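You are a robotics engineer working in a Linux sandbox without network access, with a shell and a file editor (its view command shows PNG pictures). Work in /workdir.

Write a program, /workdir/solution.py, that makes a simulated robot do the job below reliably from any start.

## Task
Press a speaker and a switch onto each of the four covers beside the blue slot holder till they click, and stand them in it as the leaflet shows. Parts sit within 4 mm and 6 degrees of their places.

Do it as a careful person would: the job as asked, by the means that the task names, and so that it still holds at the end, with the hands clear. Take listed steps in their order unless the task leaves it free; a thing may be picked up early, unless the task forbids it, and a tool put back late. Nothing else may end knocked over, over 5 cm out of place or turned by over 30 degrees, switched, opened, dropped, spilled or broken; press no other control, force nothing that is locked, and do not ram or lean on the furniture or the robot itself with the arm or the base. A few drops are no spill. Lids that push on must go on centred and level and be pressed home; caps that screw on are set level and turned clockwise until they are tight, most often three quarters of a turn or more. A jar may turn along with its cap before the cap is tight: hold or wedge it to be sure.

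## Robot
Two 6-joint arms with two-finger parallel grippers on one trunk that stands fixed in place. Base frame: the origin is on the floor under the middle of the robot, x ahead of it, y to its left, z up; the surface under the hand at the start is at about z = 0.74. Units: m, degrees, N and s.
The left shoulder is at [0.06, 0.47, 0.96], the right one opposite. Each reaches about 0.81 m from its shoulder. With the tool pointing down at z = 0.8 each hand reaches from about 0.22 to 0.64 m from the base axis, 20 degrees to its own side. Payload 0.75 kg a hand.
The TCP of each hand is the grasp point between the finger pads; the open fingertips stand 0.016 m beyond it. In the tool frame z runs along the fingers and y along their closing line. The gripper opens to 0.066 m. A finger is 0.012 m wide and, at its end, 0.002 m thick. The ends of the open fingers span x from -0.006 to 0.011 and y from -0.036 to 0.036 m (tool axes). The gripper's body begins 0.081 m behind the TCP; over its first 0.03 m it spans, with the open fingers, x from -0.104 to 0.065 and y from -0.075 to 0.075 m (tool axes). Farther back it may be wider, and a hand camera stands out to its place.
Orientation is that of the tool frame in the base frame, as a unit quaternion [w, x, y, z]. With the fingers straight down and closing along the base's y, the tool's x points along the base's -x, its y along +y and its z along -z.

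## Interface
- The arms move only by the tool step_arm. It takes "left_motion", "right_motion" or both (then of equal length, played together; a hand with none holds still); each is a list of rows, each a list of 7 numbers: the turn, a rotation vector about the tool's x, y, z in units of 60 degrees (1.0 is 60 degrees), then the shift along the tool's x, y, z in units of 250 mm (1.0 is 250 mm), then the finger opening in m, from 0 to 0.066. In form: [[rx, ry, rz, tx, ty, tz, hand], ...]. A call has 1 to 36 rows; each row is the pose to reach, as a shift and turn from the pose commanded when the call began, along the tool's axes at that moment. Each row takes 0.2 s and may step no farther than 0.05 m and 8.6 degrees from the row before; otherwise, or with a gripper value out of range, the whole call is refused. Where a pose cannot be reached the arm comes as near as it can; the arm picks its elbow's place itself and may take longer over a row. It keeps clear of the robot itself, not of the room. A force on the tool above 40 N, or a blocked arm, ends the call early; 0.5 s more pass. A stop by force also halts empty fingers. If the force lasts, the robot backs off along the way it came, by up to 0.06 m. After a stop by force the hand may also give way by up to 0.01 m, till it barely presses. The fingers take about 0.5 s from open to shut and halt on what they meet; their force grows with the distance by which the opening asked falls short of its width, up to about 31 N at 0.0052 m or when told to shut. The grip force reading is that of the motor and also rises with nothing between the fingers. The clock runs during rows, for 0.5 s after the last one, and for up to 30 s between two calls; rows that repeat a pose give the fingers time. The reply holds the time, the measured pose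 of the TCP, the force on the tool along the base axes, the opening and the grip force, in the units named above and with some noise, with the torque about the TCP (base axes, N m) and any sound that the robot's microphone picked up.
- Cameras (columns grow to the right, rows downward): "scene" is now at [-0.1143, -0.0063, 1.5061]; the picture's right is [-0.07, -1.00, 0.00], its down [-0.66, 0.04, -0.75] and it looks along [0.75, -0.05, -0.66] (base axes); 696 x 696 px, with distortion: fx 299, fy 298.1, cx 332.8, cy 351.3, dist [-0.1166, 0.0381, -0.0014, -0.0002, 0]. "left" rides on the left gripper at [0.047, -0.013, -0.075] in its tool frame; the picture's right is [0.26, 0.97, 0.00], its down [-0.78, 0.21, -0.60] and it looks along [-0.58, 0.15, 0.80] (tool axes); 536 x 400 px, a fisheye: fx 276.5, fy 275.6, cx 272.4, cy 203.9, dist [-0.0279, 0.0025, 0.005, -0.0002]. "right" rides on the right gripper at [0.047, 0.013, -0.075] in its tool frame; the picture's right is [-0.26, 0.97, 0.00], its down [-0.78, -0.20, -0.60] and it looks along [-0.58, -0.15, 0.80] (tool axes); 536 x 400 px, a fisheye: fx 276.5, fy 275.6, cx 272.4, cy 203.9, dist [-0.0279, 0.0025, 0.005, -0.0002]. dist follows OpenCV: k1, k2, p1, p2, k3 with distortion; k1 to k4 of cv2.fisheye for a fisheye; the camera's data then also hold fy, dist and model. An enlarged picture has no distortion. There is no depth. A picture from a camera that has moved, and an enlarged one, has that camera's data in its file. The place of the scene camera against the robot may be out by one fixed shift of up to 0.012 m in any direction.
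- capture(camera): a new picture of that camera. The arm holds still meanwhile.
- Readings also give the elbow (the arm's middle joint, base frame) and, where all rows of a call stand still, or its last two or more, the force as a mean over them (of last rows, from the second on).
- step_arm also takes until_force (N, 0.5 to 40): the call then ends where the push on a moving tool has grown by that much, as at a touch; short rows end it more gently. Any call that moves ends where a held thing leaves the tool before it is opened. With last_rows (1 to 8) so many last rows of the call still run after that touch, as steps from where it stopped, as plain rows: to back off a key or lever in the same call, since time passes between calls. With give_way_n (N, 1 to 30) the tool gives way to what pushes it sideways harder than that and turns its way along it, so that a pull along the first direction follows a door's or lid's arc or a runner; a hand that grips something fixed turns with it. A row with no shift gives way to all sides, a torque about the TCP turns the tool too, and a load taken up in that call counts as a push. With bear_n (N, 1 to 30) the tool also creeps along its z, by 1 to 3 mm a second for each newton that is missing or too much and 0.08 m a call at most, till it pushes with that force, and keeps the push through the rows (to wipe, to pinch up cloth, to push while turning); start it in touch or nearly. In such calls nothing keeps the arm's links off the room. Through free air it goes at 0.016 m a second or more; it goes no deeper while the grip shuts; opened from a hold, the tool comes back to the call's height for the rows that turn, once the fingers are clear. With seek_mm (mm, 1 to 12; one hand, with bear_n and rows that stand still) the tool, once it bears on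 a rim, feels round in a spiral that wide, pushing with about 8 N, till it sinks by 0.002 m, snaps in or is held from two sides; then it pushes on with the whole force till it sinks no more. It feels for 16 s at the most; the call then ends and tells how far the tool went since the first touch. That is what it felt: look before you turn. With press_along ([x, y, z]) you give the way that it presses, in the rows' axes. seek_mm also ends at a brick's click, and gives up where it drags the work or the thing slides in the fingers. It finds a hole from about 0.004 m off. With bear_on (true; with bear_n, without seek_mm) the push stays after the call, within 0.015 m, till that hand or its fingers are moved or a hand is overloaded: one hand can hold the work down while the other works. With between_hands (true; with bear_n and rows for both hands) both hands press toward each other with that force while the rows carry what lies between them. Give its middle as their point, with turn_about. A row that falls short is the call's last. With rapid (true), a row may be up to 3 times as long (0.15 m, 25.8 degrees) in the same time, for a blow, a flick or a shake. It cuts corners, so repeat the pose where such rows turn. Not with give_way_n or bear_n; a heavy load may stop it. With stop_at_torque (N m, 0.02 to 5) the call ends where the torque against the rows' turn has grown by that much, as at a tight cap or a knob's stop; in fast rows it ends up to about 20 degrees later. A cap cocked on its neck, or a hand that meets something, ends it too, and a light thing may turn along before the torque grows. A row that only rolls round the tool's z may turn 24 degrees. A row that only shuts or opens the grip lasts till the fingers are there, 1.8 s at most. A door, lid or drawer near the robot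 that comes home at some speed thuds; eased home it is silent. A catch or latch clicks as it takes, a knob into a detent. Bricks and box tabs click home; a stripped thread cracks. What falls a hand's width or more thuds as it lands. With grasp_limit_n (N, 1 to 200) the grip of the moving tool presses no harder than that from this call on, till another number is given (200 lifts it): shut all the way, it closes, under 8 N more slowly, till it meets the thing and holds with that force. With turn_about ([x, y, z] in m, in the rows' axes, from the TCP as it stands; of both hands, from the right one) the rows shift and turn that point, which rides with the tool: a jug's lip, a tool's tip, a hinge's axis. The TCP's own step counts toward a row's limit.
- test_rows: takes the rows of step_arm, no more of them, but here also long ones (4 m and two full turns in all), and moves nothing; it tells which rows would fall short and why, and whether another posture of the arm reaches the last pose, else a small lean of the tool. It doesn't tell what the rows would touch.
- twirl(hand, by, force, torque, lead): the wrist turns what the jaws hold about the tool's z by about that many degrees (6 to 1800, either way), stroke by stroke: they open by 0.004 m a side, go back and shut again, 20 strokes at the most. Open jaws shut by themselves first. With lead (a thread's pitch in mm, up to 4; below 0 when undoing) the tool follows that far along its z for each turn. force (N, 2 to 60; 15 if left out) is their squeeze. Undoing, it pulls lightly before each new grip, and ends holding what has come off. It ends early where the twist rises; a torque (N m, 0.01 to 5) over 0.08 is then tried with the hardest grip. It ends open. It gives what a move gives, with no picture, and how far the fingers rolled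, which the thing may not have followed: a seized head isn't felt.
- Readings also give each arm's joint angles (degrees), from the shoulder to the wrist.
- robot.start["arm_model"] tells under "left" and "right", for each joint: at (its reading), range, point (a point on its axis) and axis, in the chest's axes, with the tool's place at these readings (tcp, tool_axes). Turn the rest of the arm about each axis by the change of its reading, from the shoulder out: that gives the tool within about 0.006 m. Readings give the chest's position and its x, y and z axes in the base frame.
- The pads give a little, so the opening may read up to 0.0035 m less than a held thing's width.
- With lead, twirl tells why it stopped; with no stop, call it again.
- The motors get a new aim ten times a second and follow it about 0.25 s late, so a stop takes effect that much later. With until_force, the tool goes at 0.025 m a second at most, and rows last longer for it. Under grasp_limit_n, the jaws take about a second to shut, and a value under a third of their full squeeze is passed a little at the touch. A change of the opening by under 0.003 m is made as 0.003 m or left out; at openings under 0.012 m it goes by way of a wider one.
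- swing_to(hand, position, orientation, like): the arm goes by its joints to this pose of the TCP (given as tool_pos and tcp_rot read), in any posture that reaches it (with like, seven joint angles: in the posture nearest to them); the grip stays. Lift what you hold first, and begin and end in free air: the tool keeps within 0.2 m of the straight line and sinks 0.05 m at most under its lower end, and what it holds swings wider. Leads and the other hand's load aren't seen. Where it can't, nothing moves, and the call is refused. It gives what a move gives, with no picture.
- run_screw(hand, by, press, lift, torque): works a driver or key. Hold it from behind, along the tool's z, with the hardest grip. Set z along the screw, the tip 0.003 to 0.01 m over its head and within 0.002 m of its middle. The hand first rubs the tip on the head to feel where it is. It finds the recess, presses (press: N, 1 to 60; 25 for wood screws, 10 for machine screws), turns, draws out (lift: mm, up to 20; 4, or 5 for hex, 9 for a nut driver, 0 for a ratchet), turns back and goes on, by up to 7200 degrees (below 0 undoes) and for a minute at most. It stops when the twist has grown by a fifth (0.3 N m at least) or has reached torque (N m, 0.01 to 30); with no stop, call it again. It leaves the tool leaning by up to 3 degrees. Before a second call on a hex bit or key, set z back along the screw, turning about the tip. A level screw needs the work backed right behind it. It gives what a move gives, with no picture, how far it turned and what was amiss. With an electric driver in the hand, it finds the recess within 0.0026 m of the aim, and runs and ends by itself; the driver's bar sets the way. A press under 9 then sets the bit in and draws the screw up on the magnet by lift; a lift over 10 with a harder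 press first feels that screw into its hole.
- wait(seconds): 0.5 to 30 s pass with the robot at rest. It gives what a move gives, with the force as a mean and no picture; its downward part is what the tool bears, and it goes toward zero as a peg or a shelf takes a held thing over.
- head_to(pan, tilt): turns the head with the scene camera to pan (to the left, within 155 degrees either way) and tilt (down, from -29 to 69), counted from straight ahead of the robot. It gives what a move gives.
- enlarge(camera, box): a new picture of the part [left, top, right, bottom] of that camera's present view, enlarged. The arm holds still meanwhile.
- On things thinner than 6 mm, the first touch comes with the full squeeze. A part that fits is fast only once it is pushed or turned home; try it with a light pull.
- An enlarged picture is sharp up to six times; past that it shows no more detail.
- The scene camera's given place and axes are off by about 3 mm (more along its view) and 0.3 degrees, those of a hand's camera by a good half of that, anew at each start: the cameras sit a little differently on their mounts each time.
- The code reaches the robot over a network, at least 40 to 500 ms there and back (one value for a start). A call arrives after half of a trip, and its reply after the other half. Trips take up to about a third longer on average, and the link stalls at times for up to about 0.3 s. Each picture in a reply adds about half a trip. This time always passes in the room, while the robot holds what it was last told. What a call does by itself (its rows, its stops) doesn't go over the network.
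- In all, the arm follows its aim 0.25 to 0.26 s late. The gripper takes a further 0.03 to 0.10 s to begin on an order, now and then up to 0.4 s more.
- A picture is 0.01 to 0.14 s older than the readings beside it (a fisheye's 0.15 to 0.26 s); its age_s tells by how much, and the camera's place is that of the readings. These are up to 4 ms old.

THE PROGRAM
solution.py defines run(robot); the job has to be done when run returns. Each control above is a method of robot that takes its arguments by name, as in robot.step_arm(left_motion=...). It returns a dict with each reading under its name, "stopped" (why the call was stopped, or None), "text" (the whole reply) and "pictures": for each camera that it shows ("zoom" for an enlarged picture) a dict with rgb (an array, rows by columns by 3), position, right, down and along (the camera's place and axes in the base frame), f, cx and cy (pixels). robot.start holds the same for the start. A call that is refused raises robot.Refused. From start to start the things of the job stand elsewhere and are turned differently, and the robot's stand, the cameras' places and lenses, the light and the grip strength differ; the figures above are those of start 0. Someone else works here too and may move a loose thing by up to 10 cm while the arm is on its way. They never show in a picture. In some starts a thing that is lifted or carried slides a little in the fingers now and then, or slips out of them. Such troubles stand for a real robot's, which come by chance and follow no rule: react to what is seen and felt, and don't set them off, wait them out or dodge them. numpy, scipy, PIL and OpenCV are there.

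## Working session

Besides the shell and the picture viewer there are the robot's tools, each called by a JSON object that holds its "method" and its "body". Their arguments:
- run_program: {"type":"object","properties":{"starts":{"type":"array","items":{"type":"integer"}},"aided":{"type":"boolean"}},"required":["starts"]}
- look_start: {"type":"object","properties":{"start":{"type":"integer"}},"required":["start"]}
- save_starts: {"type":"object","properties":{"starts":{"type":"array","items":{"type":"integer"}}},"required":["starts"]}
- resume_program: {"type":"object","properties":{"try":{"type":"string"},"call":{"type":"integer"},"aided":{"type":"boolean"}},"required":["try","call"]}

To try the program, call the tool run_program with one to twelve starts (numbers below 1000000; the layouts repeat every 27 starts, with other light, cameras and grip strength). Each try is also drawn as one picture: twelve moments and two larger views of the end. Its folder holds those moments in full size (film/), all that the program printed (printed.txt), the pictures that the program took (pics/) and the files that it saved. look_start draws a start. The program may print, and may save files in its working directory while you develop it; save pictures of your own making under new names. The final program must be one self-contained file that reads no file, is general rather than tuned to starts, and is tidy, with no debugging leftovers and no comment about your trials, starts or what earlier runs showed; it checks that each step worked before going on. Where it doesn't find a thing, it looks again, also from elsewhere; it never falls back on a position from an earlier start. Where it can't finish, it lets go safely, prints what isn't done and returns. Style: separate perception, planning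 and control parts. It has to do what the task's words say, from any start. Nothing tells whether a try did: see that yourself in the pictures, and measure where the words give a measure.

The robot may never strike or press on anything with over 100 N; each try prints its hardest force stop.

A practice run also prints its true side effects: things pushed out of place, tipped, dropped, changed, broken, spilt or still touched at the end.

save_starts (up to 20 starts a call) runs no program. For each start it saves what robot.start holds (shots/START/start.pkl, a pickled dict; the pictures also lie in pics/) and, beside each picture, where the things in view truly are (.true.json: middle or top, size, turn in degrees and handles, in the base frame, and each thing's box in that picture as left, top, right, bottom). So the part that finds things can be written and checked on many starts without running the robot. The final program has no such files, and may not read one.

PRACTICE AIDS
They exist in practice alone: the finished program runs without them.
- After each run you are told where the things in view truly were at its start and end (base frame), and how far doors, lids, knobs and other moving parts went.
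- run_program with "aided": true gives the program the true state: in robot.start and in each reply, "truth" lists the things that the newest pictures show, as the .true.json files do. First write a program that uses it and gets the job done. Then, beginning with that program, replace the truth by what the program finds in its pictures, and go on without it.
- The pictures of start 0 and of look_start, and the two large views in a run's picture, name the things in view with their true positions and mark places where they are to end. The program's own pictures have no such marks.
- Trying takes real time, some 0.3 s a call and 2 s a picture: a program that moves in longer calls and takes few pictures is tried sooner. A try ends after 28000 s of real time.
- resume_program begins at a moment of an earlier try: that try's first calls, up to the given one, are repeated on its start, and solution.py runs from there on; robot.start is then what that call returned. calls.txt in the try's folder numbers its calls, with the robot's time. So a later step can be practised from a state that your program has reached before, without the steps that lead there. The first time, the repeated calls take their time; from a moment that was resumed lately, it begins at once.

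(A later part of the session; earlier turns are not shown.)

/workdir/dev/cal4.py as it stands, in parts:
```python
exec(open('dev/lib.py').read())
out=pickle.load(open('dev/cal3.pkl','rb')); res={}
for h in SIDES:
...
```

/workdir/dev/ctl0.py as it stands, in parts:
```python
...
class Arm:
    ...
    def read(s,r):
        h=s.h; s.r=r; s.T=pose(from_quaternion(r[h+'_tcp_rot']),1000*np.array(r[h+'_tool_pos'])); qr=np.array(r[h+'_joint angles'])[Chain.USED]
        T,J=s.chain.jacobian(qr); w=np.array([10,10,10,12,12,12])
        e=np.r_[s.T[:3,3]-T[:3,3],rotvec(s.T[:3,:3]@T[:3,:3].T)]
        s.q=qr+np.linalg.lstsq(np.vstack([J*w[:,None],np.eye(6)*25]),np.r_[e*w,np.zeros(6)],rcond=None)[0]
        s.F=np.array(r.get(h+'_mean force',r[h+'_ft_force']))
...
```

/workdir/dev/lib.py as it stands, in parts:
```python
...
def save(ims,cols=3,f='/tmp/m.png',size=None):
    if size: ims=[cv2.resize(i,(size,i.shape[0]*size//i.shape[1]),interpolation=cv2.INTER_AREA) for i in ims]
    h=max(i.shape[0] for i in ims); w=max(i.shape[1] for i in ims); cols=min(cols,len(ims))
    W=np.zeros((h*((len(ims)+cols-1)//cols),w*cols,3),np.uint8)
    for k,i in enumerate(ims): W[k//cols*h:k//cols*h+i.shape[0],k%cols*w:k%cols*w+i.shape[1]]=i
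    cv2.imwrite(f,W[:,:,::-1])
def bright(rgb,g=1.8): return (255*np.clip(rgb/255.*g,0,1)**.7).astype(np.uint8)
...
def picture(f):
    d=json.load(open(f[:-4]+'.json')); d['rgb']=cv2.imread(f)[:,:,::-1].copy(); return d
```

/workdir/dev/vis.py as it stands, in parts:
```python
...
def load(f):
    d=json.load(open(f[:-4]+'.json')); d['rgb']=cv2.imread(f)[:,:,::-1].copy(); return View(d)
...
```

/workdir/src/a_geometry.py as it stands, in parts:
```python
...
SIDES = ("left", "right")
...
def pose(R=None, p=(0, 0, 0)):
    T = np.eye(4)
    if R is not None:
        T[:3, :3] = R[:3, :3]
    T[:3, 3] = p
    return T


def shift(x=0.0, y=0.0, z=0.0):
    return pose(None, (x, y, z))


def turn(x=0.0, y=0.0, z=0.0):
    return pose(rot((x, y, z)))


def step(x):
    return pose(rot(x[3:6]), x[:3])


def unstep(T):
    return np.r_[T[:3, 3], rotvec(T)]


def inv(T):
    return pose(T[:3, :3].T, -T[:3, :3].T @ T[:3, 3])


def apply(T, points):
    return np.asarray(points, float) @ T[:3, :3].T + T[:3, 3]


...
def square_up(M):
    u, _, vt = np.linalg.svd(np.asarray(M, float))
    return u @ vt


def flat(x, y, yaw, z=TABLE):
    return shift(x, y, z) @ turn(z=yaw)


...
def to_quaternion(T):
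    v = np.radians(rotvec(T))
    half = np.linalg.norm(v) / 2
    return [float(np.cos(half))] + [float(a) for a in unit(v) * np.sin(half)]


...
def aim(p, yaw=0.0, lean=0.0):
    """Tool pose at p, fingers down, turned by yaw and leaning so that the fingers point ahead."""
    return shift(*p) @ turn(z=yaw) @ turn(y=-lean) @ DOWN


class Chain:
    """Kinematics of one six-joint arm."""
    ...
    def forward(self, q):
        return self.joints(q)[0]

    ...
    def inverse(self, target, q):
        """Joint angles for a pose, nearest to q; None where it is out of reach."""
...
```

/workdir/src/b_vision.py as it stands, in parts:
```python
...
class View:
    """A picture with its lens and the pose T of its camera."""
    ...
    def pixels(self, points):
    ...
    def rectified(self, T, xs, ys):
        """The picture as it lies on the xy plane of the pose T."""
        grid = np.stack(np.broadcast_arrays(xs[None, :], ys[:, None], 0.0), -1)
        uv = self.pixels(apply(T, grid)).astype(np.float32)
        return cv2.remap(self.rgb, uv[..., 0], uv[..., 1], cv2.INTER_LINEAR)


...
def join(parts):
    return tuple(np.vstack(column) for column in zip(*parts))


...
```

View /tmp/m1.png

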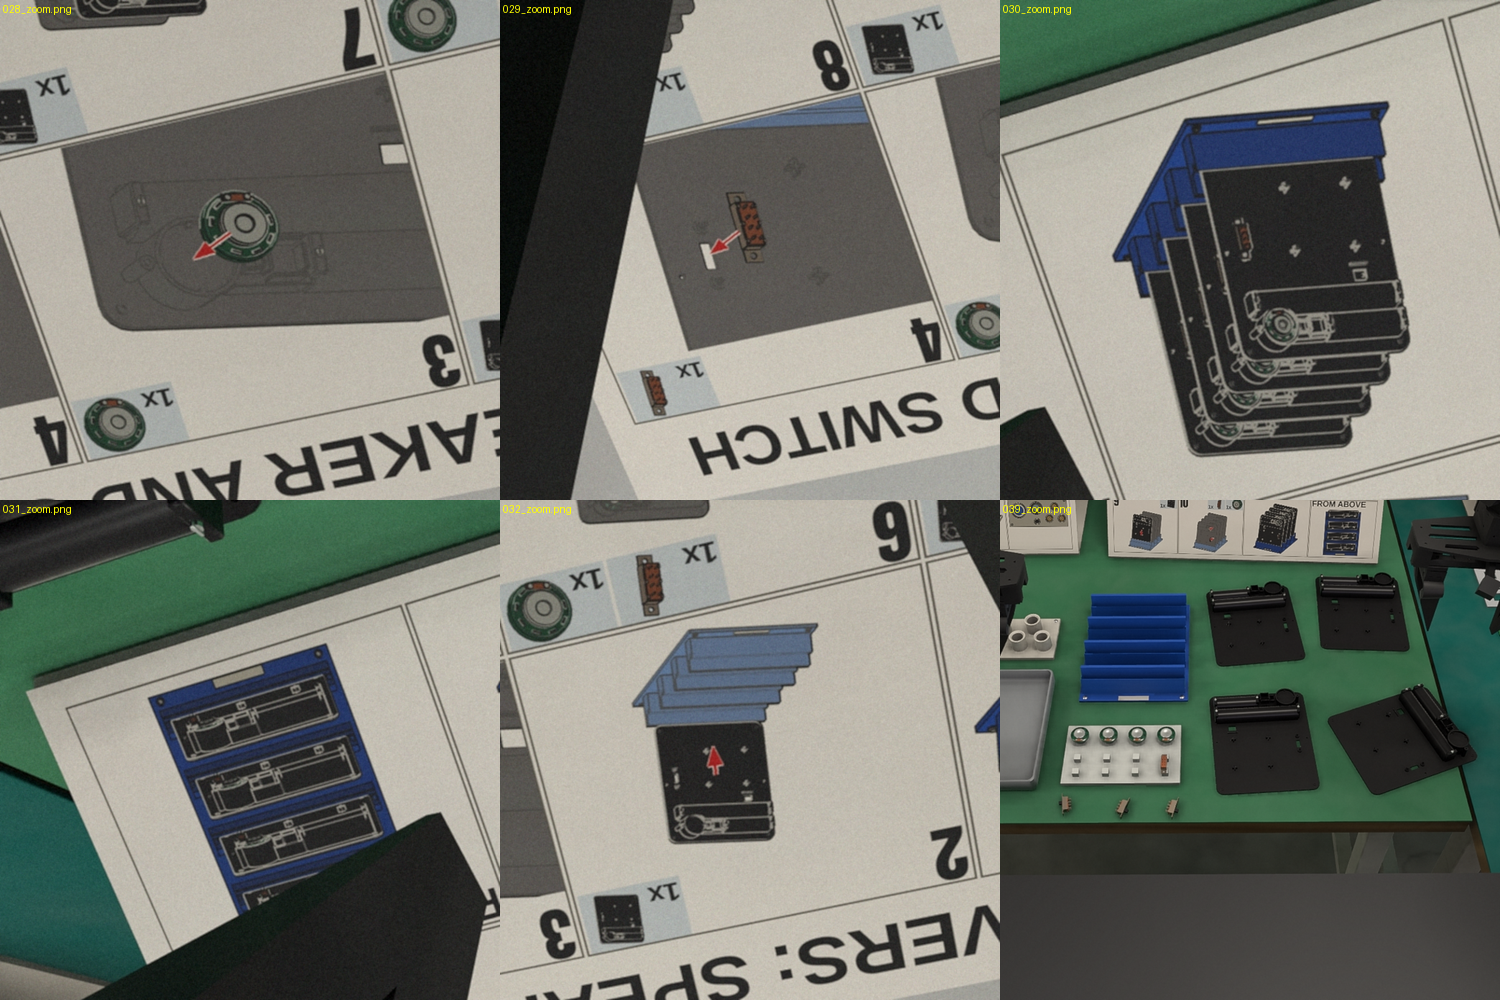

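```bash
cd /workdir; cat > dev/tv.py <<'EOF'
exec(open('/workdir/dev/lib.py').read())
_f='/workdir/dev/tv.pkl'
if not os.path.exists(_f):
    out=pickle.load(open('dev/cal3.pkl','rb')); CAL={}
    for h in SIDES:
        D=[(Chain(am[h],[0,0,.96]),[s for s in S if s['h']==h]) for am,S in out.values()]
        M0=np.mean([inv(s['Tr'])@s['Tv'] for K,S in D for s in S],0); M0=pose(square_up(M0[:3,:3]),M0[:3,3])
        def f(x):
            return np.array([unstep(inv(s['T'][0])@step(x[6:12])@K.forward(s['q']+x[:6])@step(x[12+6*k:18+6*k])@M0)*[1,1,1,4,4,4] for k,(K,S) in enumerate(D) for s in S])
        x=least_squares(lambda x:np.r_[f(x).ravel(),x/np.r_[[3]*6,[10]*3,[1]*3,[3]*3,[.2]*3,[3]*3,[.2]*3]*.6],np.zeros(24),loss='soft_l1').x
        CAL[h]=(D[0][0].__dict__,x,M0,D[0][1][0]['q']); print(h,x.reshape(4,6))
    pickle.dump(CAL,open(_f,'wb'))
CAL=pickle.load(open(_f,'rb'))
def trueview(f,h,k=None):
    d,x,M0,q0=CAL[h]; K=Chain.__new__(Chain); K.__dict__=d; v=View(picture(f)); T=v.T@inv(M0)
    q=K.inverse(T,q0); m=x[12+6*k:18+6*k] if k is not None else (x[12:18]+x[18:])/2
    v.T=step(x[6:12])@K.forward(q+x[:6])@step(m)@M0; return v
def grid(v,T,x0,x1,y0,y1,s,every=5,g=1.3):
    xs=np.arange(x0,x1,1/s); ys=np.arange(y1,y0,-1/s); im=bright(v.rectified(T,xs,ys),g); ov=im.copy()
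    for x in np.arange(np.ceil(x0/every)*every,x1,every): u=int(round((x-x0)*s)); cv2.line(ov,(u,0),(u,len(ys)),(255,255,0),1); cv2.putText(im,'%g'%x,(u+2,10),0,.35,(255,255,255))
    for y in np.arange(np.ceil(y0/every)*every,y1,every): u=int(round((y1-y)*s)); cv2.line(ov,(0,u),(len(xs),u),(255,255,0),1); cv2.putText(im,'%g'%y,(2,u-2),0,.35,(255,255,255))
    return cv2.addWeighted(im,.75,ov,.25,0)
EOF
cat > dev/g1.py <<'EOF'
exec(open('dev/tv.py').read())
P='runs/006_start27/pics/%03d_zoom.png'
ims=[]
for n in (45,50):
    v=trueview(P%n,'left',1); ims.append(grid(v,flat(302,112,73+90,746.3),-17,17,-12,12,22,2))
for n in (12,7):
    v=trueview(P%n,'left',1); ims.append(grid(v,flat(358,64,0,760),-17,17,-12,12,22,2))
save(ims,2)
EOF
python3 dev/g1.py
```

```text
left [[ 0.04 -0.28  0.38 -0.73  1.27 -0.1 ]
 [-0.22  0.37  2.    0.12  0.24  0.02]
 [-1.85  0.35  2.07  0.02  0.08  0.03]
 [-0.84  0.9  -0.09 -0.08  0.04 -0.03]]
right [[-0.56 -0.75 -0.21  2.64  2.07  0.39]
 [-3.5   2.34 -0.37  0.19  0.69 -0.33]
 [ 0.26  1.23 -0.67 -0.14  0.12  0.1 ]
 [-1.71 -2.23 -0.03  0.1  -0.2  -0.1 ]]
```

View /tmp/m.png

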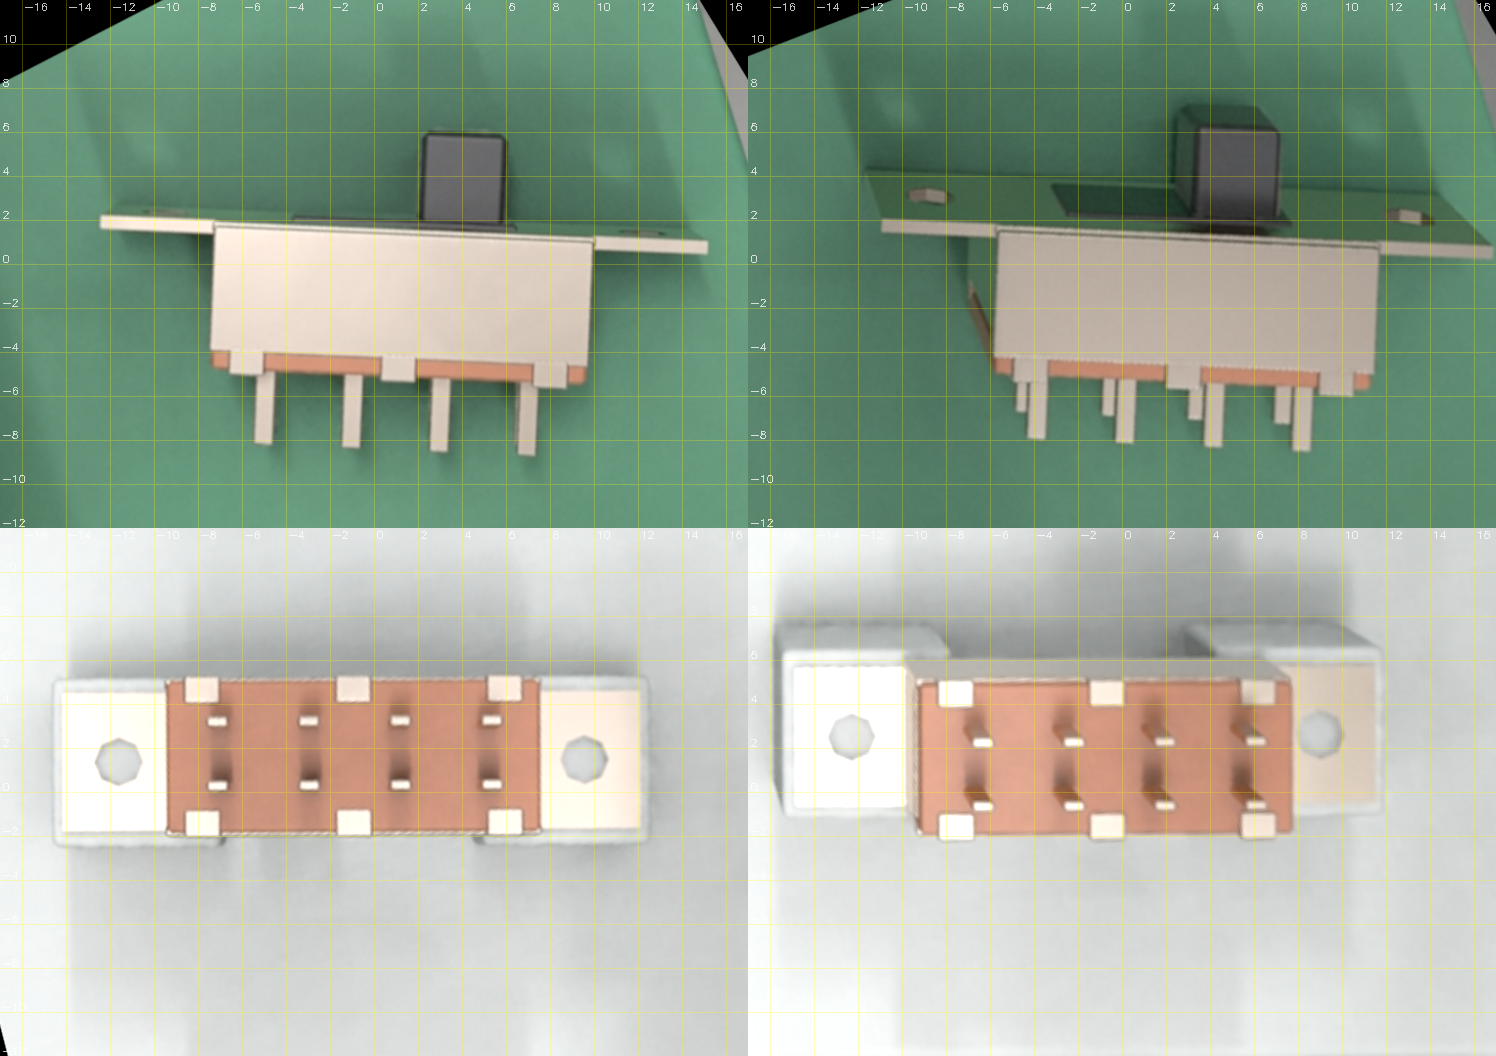

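```bash
cd /workdir; cat > dev/g2.py <<'EOF'
exec(open('dev/tv.py').read())
P='runs/006_start27/pics/%03d_zoom.png'
ims=[]
for n in (11,22,34):
    v=trueview(P%n,'left',1); ims.append(grid(v,flat(400,64,-90,755),-16,16,-16,16,16,2,1.6)); print(apply(inv(flat(400,64,-90,755)),v.eye))
for n in (34,17):
    v=trueview(P%n,'left',1); e=v.eye-[400,64,755]; a=np.degrees(np.arctan2(e[1],e[0]))
    ims.append(grid(v,flat(400,64,a+90,755)@turn(x=90),-16,16,-20,12,16,2,1.6)); print(np.degrees(np.arctan2(e[2],np.hypot(*e[:2]))))
v=trueview(P%35,'left',1); ims.append(grid(v,flat(358,64,0,754)@turn(x=90),-16,16,-16,16,16,2,1.3));print(v.eye-[358,64,754])
save(ims,3)
EOF
python3 dev/g2.py
```

```text
[  3.04 -44.58 127.44]
[-56.32 -24.24 123.33]
[-70.06 -89.96  98.54]
40.83475460865285
58.314301393935125
[-47.96  70.06  99.54]
```

View /tmp/m.png

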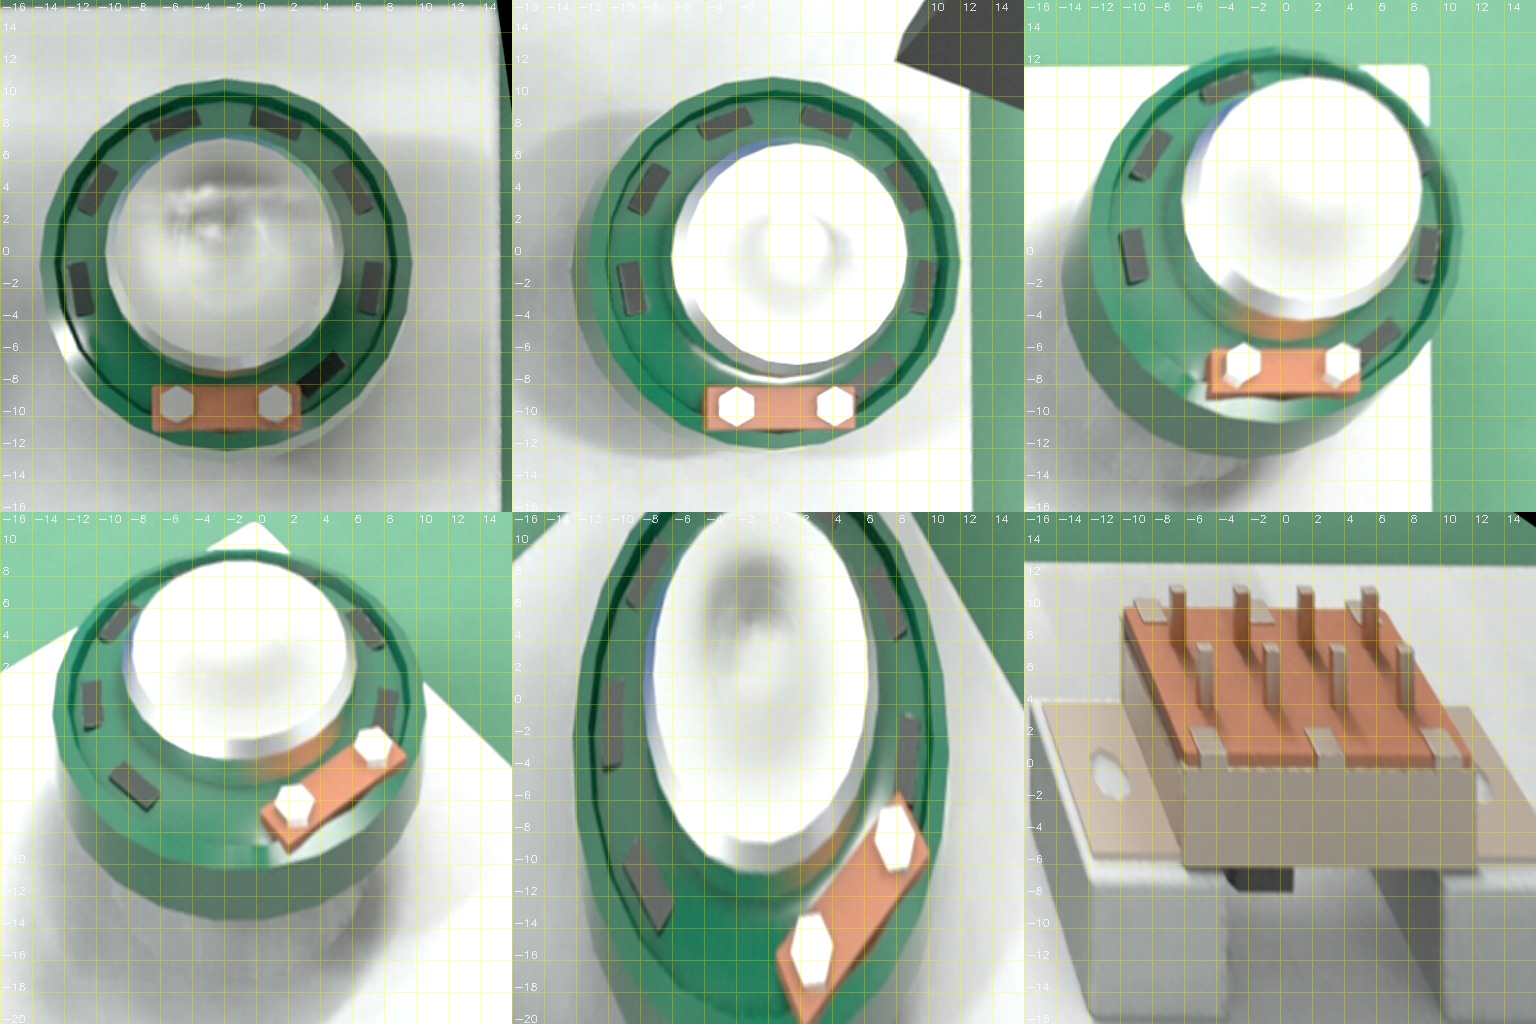

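```bash
cd /workdir; cat > dev/g3.py <<'EOF'
exec(open('dev/tv.py').read())
P='runs/006_start54/pics/%03d_zoom.png'
ims=[]
for n in (6,11,17,22,28,34):
    v=trueview(P%n,'left'); ims.append(grid(v,flat(550,120,-90,744),-85,85,-100,100,3,10,1.3)); print(apply(inv(flat(550,120,-90,744)),v.eye))
save(ims,3)
EOF
python3 dev/g3.py
```

```text
[-10.6  -75.9  202.14]
[  -2.06 -127.47  183.85]
[-87.16 -40.61 191.58]
[-150.23  -32.77  154.6 ]
[-158.37  -63.08  128.76]
[-66.59 -68.83 228.88]
```

View /tmp/m.png

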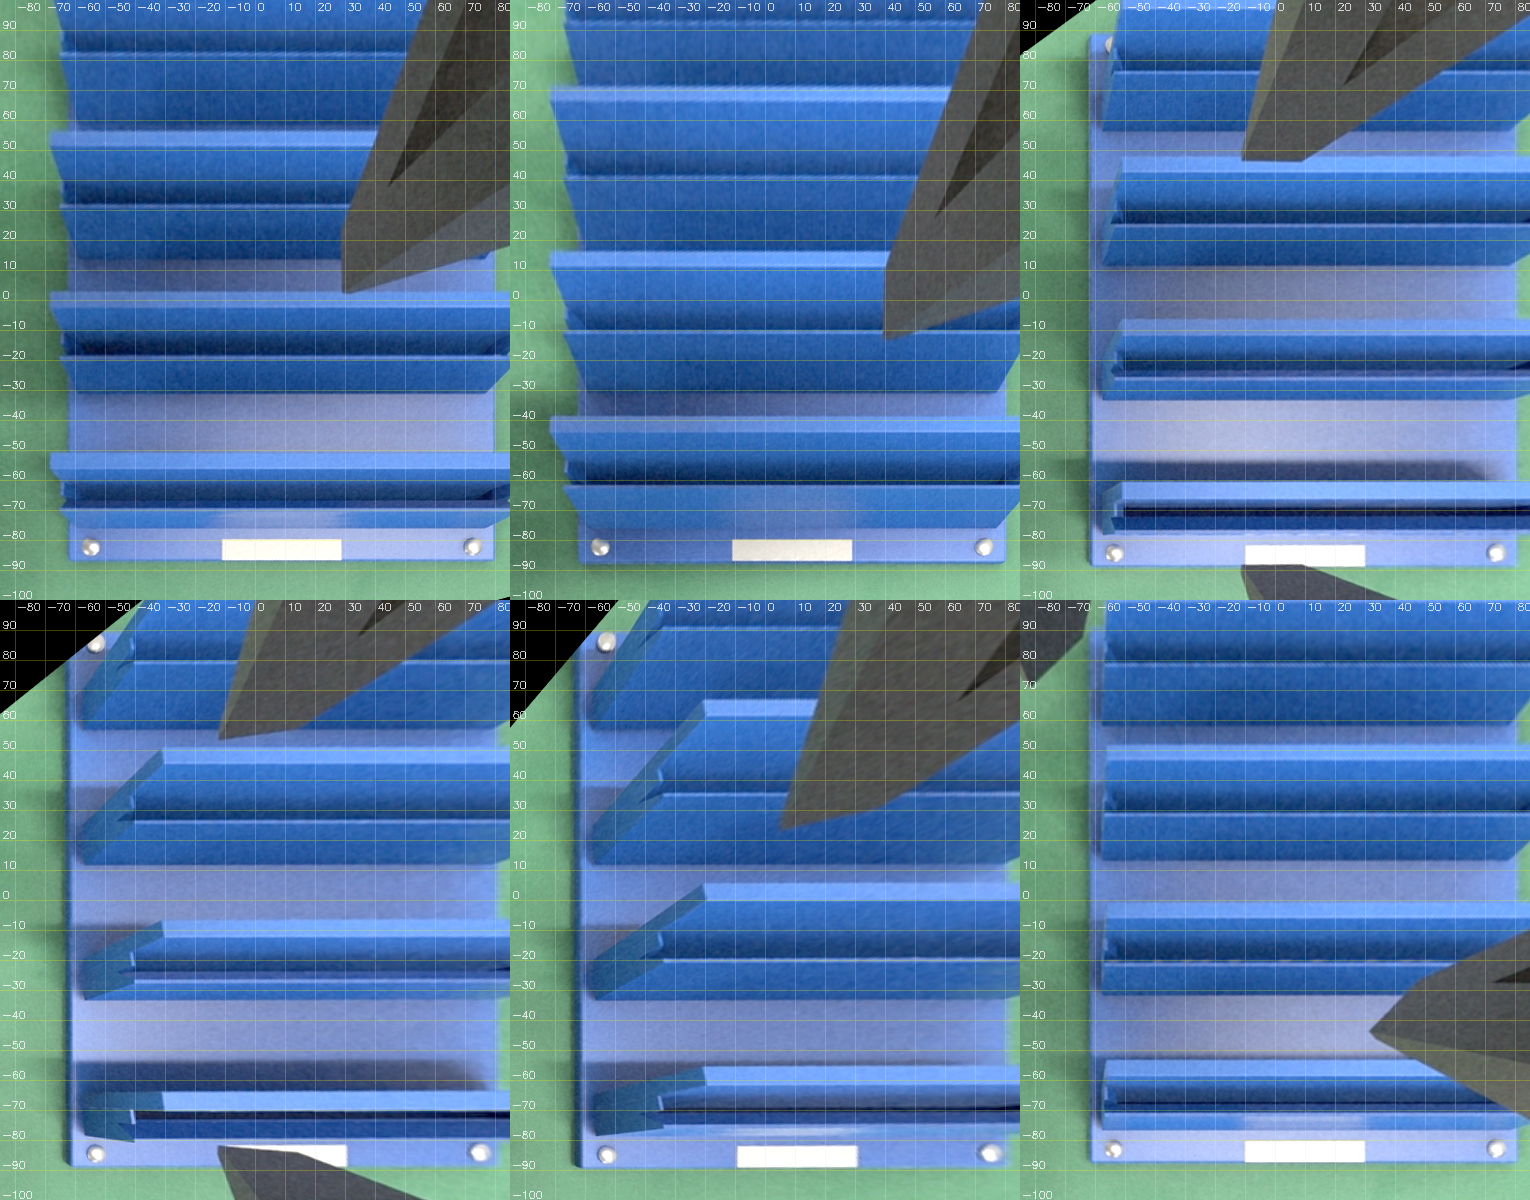

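```bash
cd /workdir; cat > dev/g3.py <<'EOF'
exec(open('dev/tv.py').read())
P='runs/006_start54/pics/%03d_zoom.png'
ims=[]
H=flat(550,111,-90,740)
for n in (23,29):
    v=trueview(P%n,'left'); ims.append(grid(v,H@shift(z=4),-80,-30,-95,-45,14,2,1.6)); print(apply(inv(H),v.eye))
for n in (23,29):
    v=trueview(P%n,'left'); ims.append(grid(v,H@shift(-67,0,0)@turn(z=90)@turn(x=90),-95,-45,-2,48,14,2,2.2))
save(ims,2)
EOF
python3 dev/g3.py
```

```text
[-159.23  -32.77  158.6 ]
[-167.37  -63.08  132.76]
```

View /tmp/m.png

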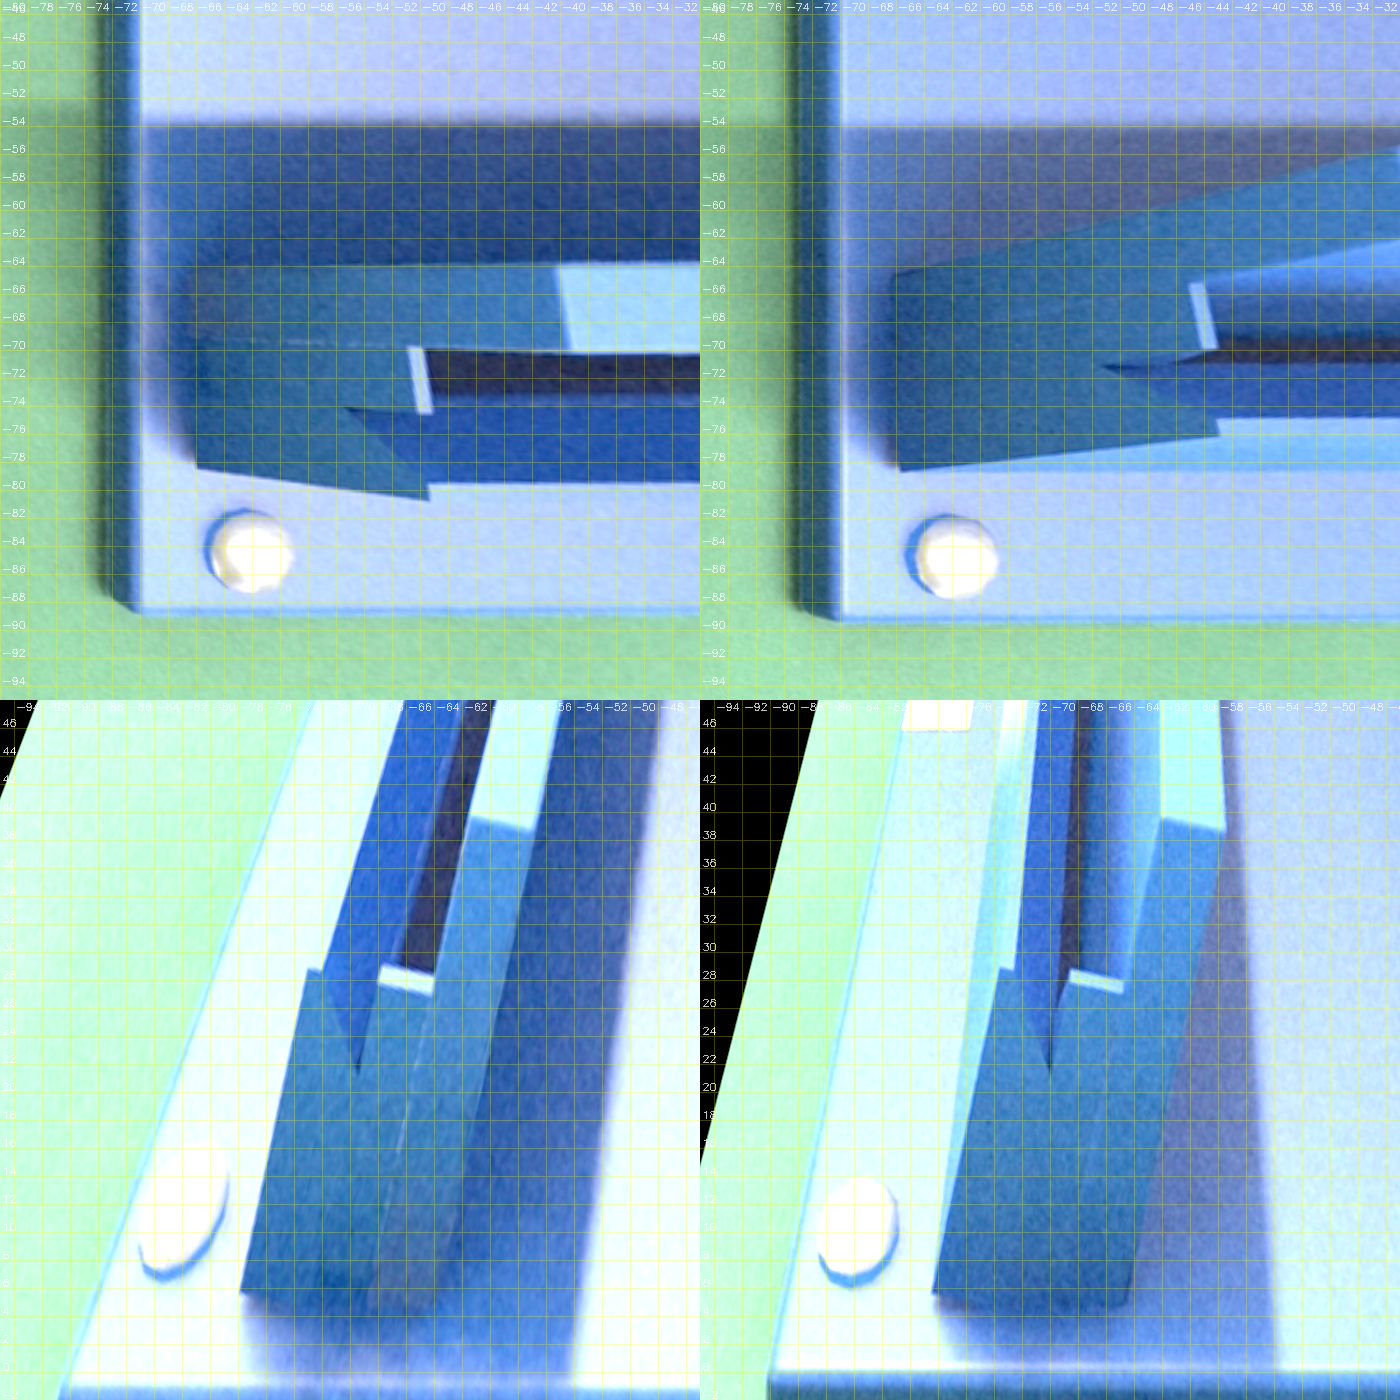

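```bash
cd /workdir; cat > dev/x3.py <<'EOF'
def run(robot):
    for h,s in (('left',1),('right',-1)):
        T=aim([330,450*s,950]); robot.swing_to(hand=h,position=[float(a) for a in T[:3,3]/1000],orientation=to_quaternion(T))
    robot.head_to(pan=0,tilt=52)
    v=View(robot.capture(camera='scene')['pictures']['scene'])
    for p,span in (((490,-150,740),640),((350,120,740),460),((530,130,740),360)):
        p=np.array(p,float); u=v.pixels(p); half=v.f[0]*span/2/np.linalg.norm(p-v.eye)
        robot.enlarge(camera='scene',box=[int(a) for a in np.r_[u-half,u+half]])
EOF
cat src/a_geometry.py src/b_vision.py dev/x3.py > solution.py
python3 - <<'EOF'
import json
for s in range(20):
    d=json.load(open(f'/workdir/shots/{s}/pics/000_scene.true.json'))
    print(s,' '.join('(%d,%d,%d y%d t%d)'%(*[round(1000*a) for a in t['centre']],t['yaw'],t['tilt']) for t in d['things'] if 'switch' in t['name']),'|',' '.join('(%d,%d y%d)'%(*[round(1000*a) for a in t['centre'][:2]],t['yaw']) for t in d['things'] if 'board' in t['name'] or 'cover' in t['name']))
EOF
```

```text
0 (307,181,743 y-80 t90) (302,112,743 y73 t90) (302,53,743 y77 t90) (358,64,757 y-90 t0) | (399,-56 y-87) (402,-232 y-159) (603,-55 y-84) (626,-212 y-93) (378,118 y-90)
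1 (332,141,747 y-150 t138) (297,98,743 y-163 t90) (337,-14,743 y-168 t90) (369,56,757 y-86 t0) | (417,-116 y-85) (413,-292 y-70) (599,-71 y-10) (643,-284 y-44) (385,111 y-86)
2 (311,180,743 y-82 t90) (357,133,757 y-91 t0) (300,56,743 y90 t90) (318,111,743 y51 t90) | (394,-43 y-89) (387,-255 y-165) (572,-51 y-87) (587,-210 y0) (377,115 y-91)
3 (362,286,749 y83 t90) (310,250,743 y16 t90) (310,144,743 y17 t90) (305,200,743 y156 t90) | (398,41 y-95) (405,-115 y-90) (604,40 y-92) (585,-115 y-90) (391,221 y-94)
4 (254,133,743 y-35 t90) (290,142,743 y-130 t90) (265,36,743 y-163 t90) (320,44,749 y-92 t90) | (355,-110 y-90) (367,-264 y-176) (598,-97 y-7) (553,-299 y-27) (347,49 y-89)
5 (361,166,757 y-92 t0) (301,211,743 y30 t90) (331,97,747 y-170 t134) (305,49,743 y-52 t90) | (385,-58 y-85) (393,-211 y-93) (599,-56 y-93) (594,-210 y-93) (380,112 y-92)
6 (299,205,749 y175 t90) (252,284,743 y-168 t90) (311,96,752 y-81 t126) (258,100,743 y21 t90) | (344,-6 y-93) (332,-153 y-88) (541,-26 y-129) (563,-238 y68) (342,163 y-85)
7 (266,238,743 y116 t90) (263,194,743 y-68 t90) (268,118,743 y-101 t90) (322,113,749 y26 t90) | (355,-10 y-90) (341,-160 y-90) (564,-14 y-93) (565,-223 y123) (334,147 y-85) (485,-417 y-90)
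8 (317,232,748 y87 t86) (287,185,747 y177 t127) (314,112,750 y111 t72) (253,87,743 y131 t90) | (343,-14 y-95) (355,-165 y-90) (543,-31 y-99) (533,-248 y-73) (332,154 y-93)
9 (351,125,747 y172 t67) (373,75,757 y-98 t0) (304,29,743 y-98 t90) (363,4,757 y-98 t0) | (411,-111 y-89) (405,-265 y-90) (623,-145 y-88) (601,-343 y81) (390,55 y-98)
10 (321,285,743 y-38 t90) (325,244,747 y106 t137) (319,195,743 y82 t90) (351,127,743 y88 t90) | (410,35 y-94) (405,-115 y-90) (622,35 y-57) (637,-154 y84) (377,215 y-90)
11 (370,147,755 y-4 t102) (304,72,743 y-55 t90) (370,110,757 y-92 t0) (374,52,748 y-92 t121) | (429,-48 y-93) (379,-234 y3) (625,-70 y-46) (597,-275 y-127) (391,127 y-92)
12 (315,159,743 y-14 t90) (370,142,757 y-88 t0) (317,53,743 y-41 t90) (372,70,757 y-88 t0) | (387,-60 y-90) (415,-214 y-92) (601,-64 y-3) (607,-255 y150) (390,125 y-88)
13 (292,122,747 y174 t79) (259,58,743 y-99 t90) (315,57,757 y-96 t0) (312,21,757 y-96 t0) | (347,-112 y-98) (354,-348 y-63) (562,-123 y-86) (597,-324 y-143) (337,73 y-96) (485,-517 y-90)
14 (322,97,757 y-90 t0) (325,32,752 y144 t133) (265,66,743 y106 t90) (321,-11,757 y-90 t0) | (356,-132 y-93) (420,-340 y-39) (527,-107 y-91) (625,-255 y90) (342,43 y-90) (485,-517 y-90)
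15 (298,164,743 y111 t90) (292,233,743 y-172 t90) (327,-11,743 y-72 t90) (361,76,757 y-92 t0) | (448,-46 y-90) (385,-210 y-93) (609,-40 y4) (655,-230 y-3) (383,129 y-92)
16 (307,107,749 y-177 t90) (250,42,743 y15 t90) (415,-23,743 y77 t90) (305,42,749 y179 t90) | (365,-121 y-86) (369,-307 y-120) (535,-110 y-90) (570,-262 y177) (347,77 y-91)
17 (378,153,757 y-92 t0) (372,90,751 y41 t124) (319,62,743 y-106 t90) (301,-36,743 y67 t90) | (405,-60 y-90) (408,-256 y164) (633,-69 y-93) (619,-265 y143) (396,99 y-92)
18 (333,102,749 y-157 t90) (255,121,743 y-173 t90) (260,63,743 y-179 t90) (272,-55,743 y-167 t90) | (415,-113 y-87) (355,-265 y-90) (614,-98 y179) (575,-283 y103) (340,68 y-98)
19 (357,241,744 y101 t69) (335,190,749 y-132 t90) (355,142,757 y-90 t0) (318,102,743 y97 t90) | (395,-7 y-92) (397,-164 y-91) (576,-36 y-95) (575,-197 y98) (375,160 y-90)
```

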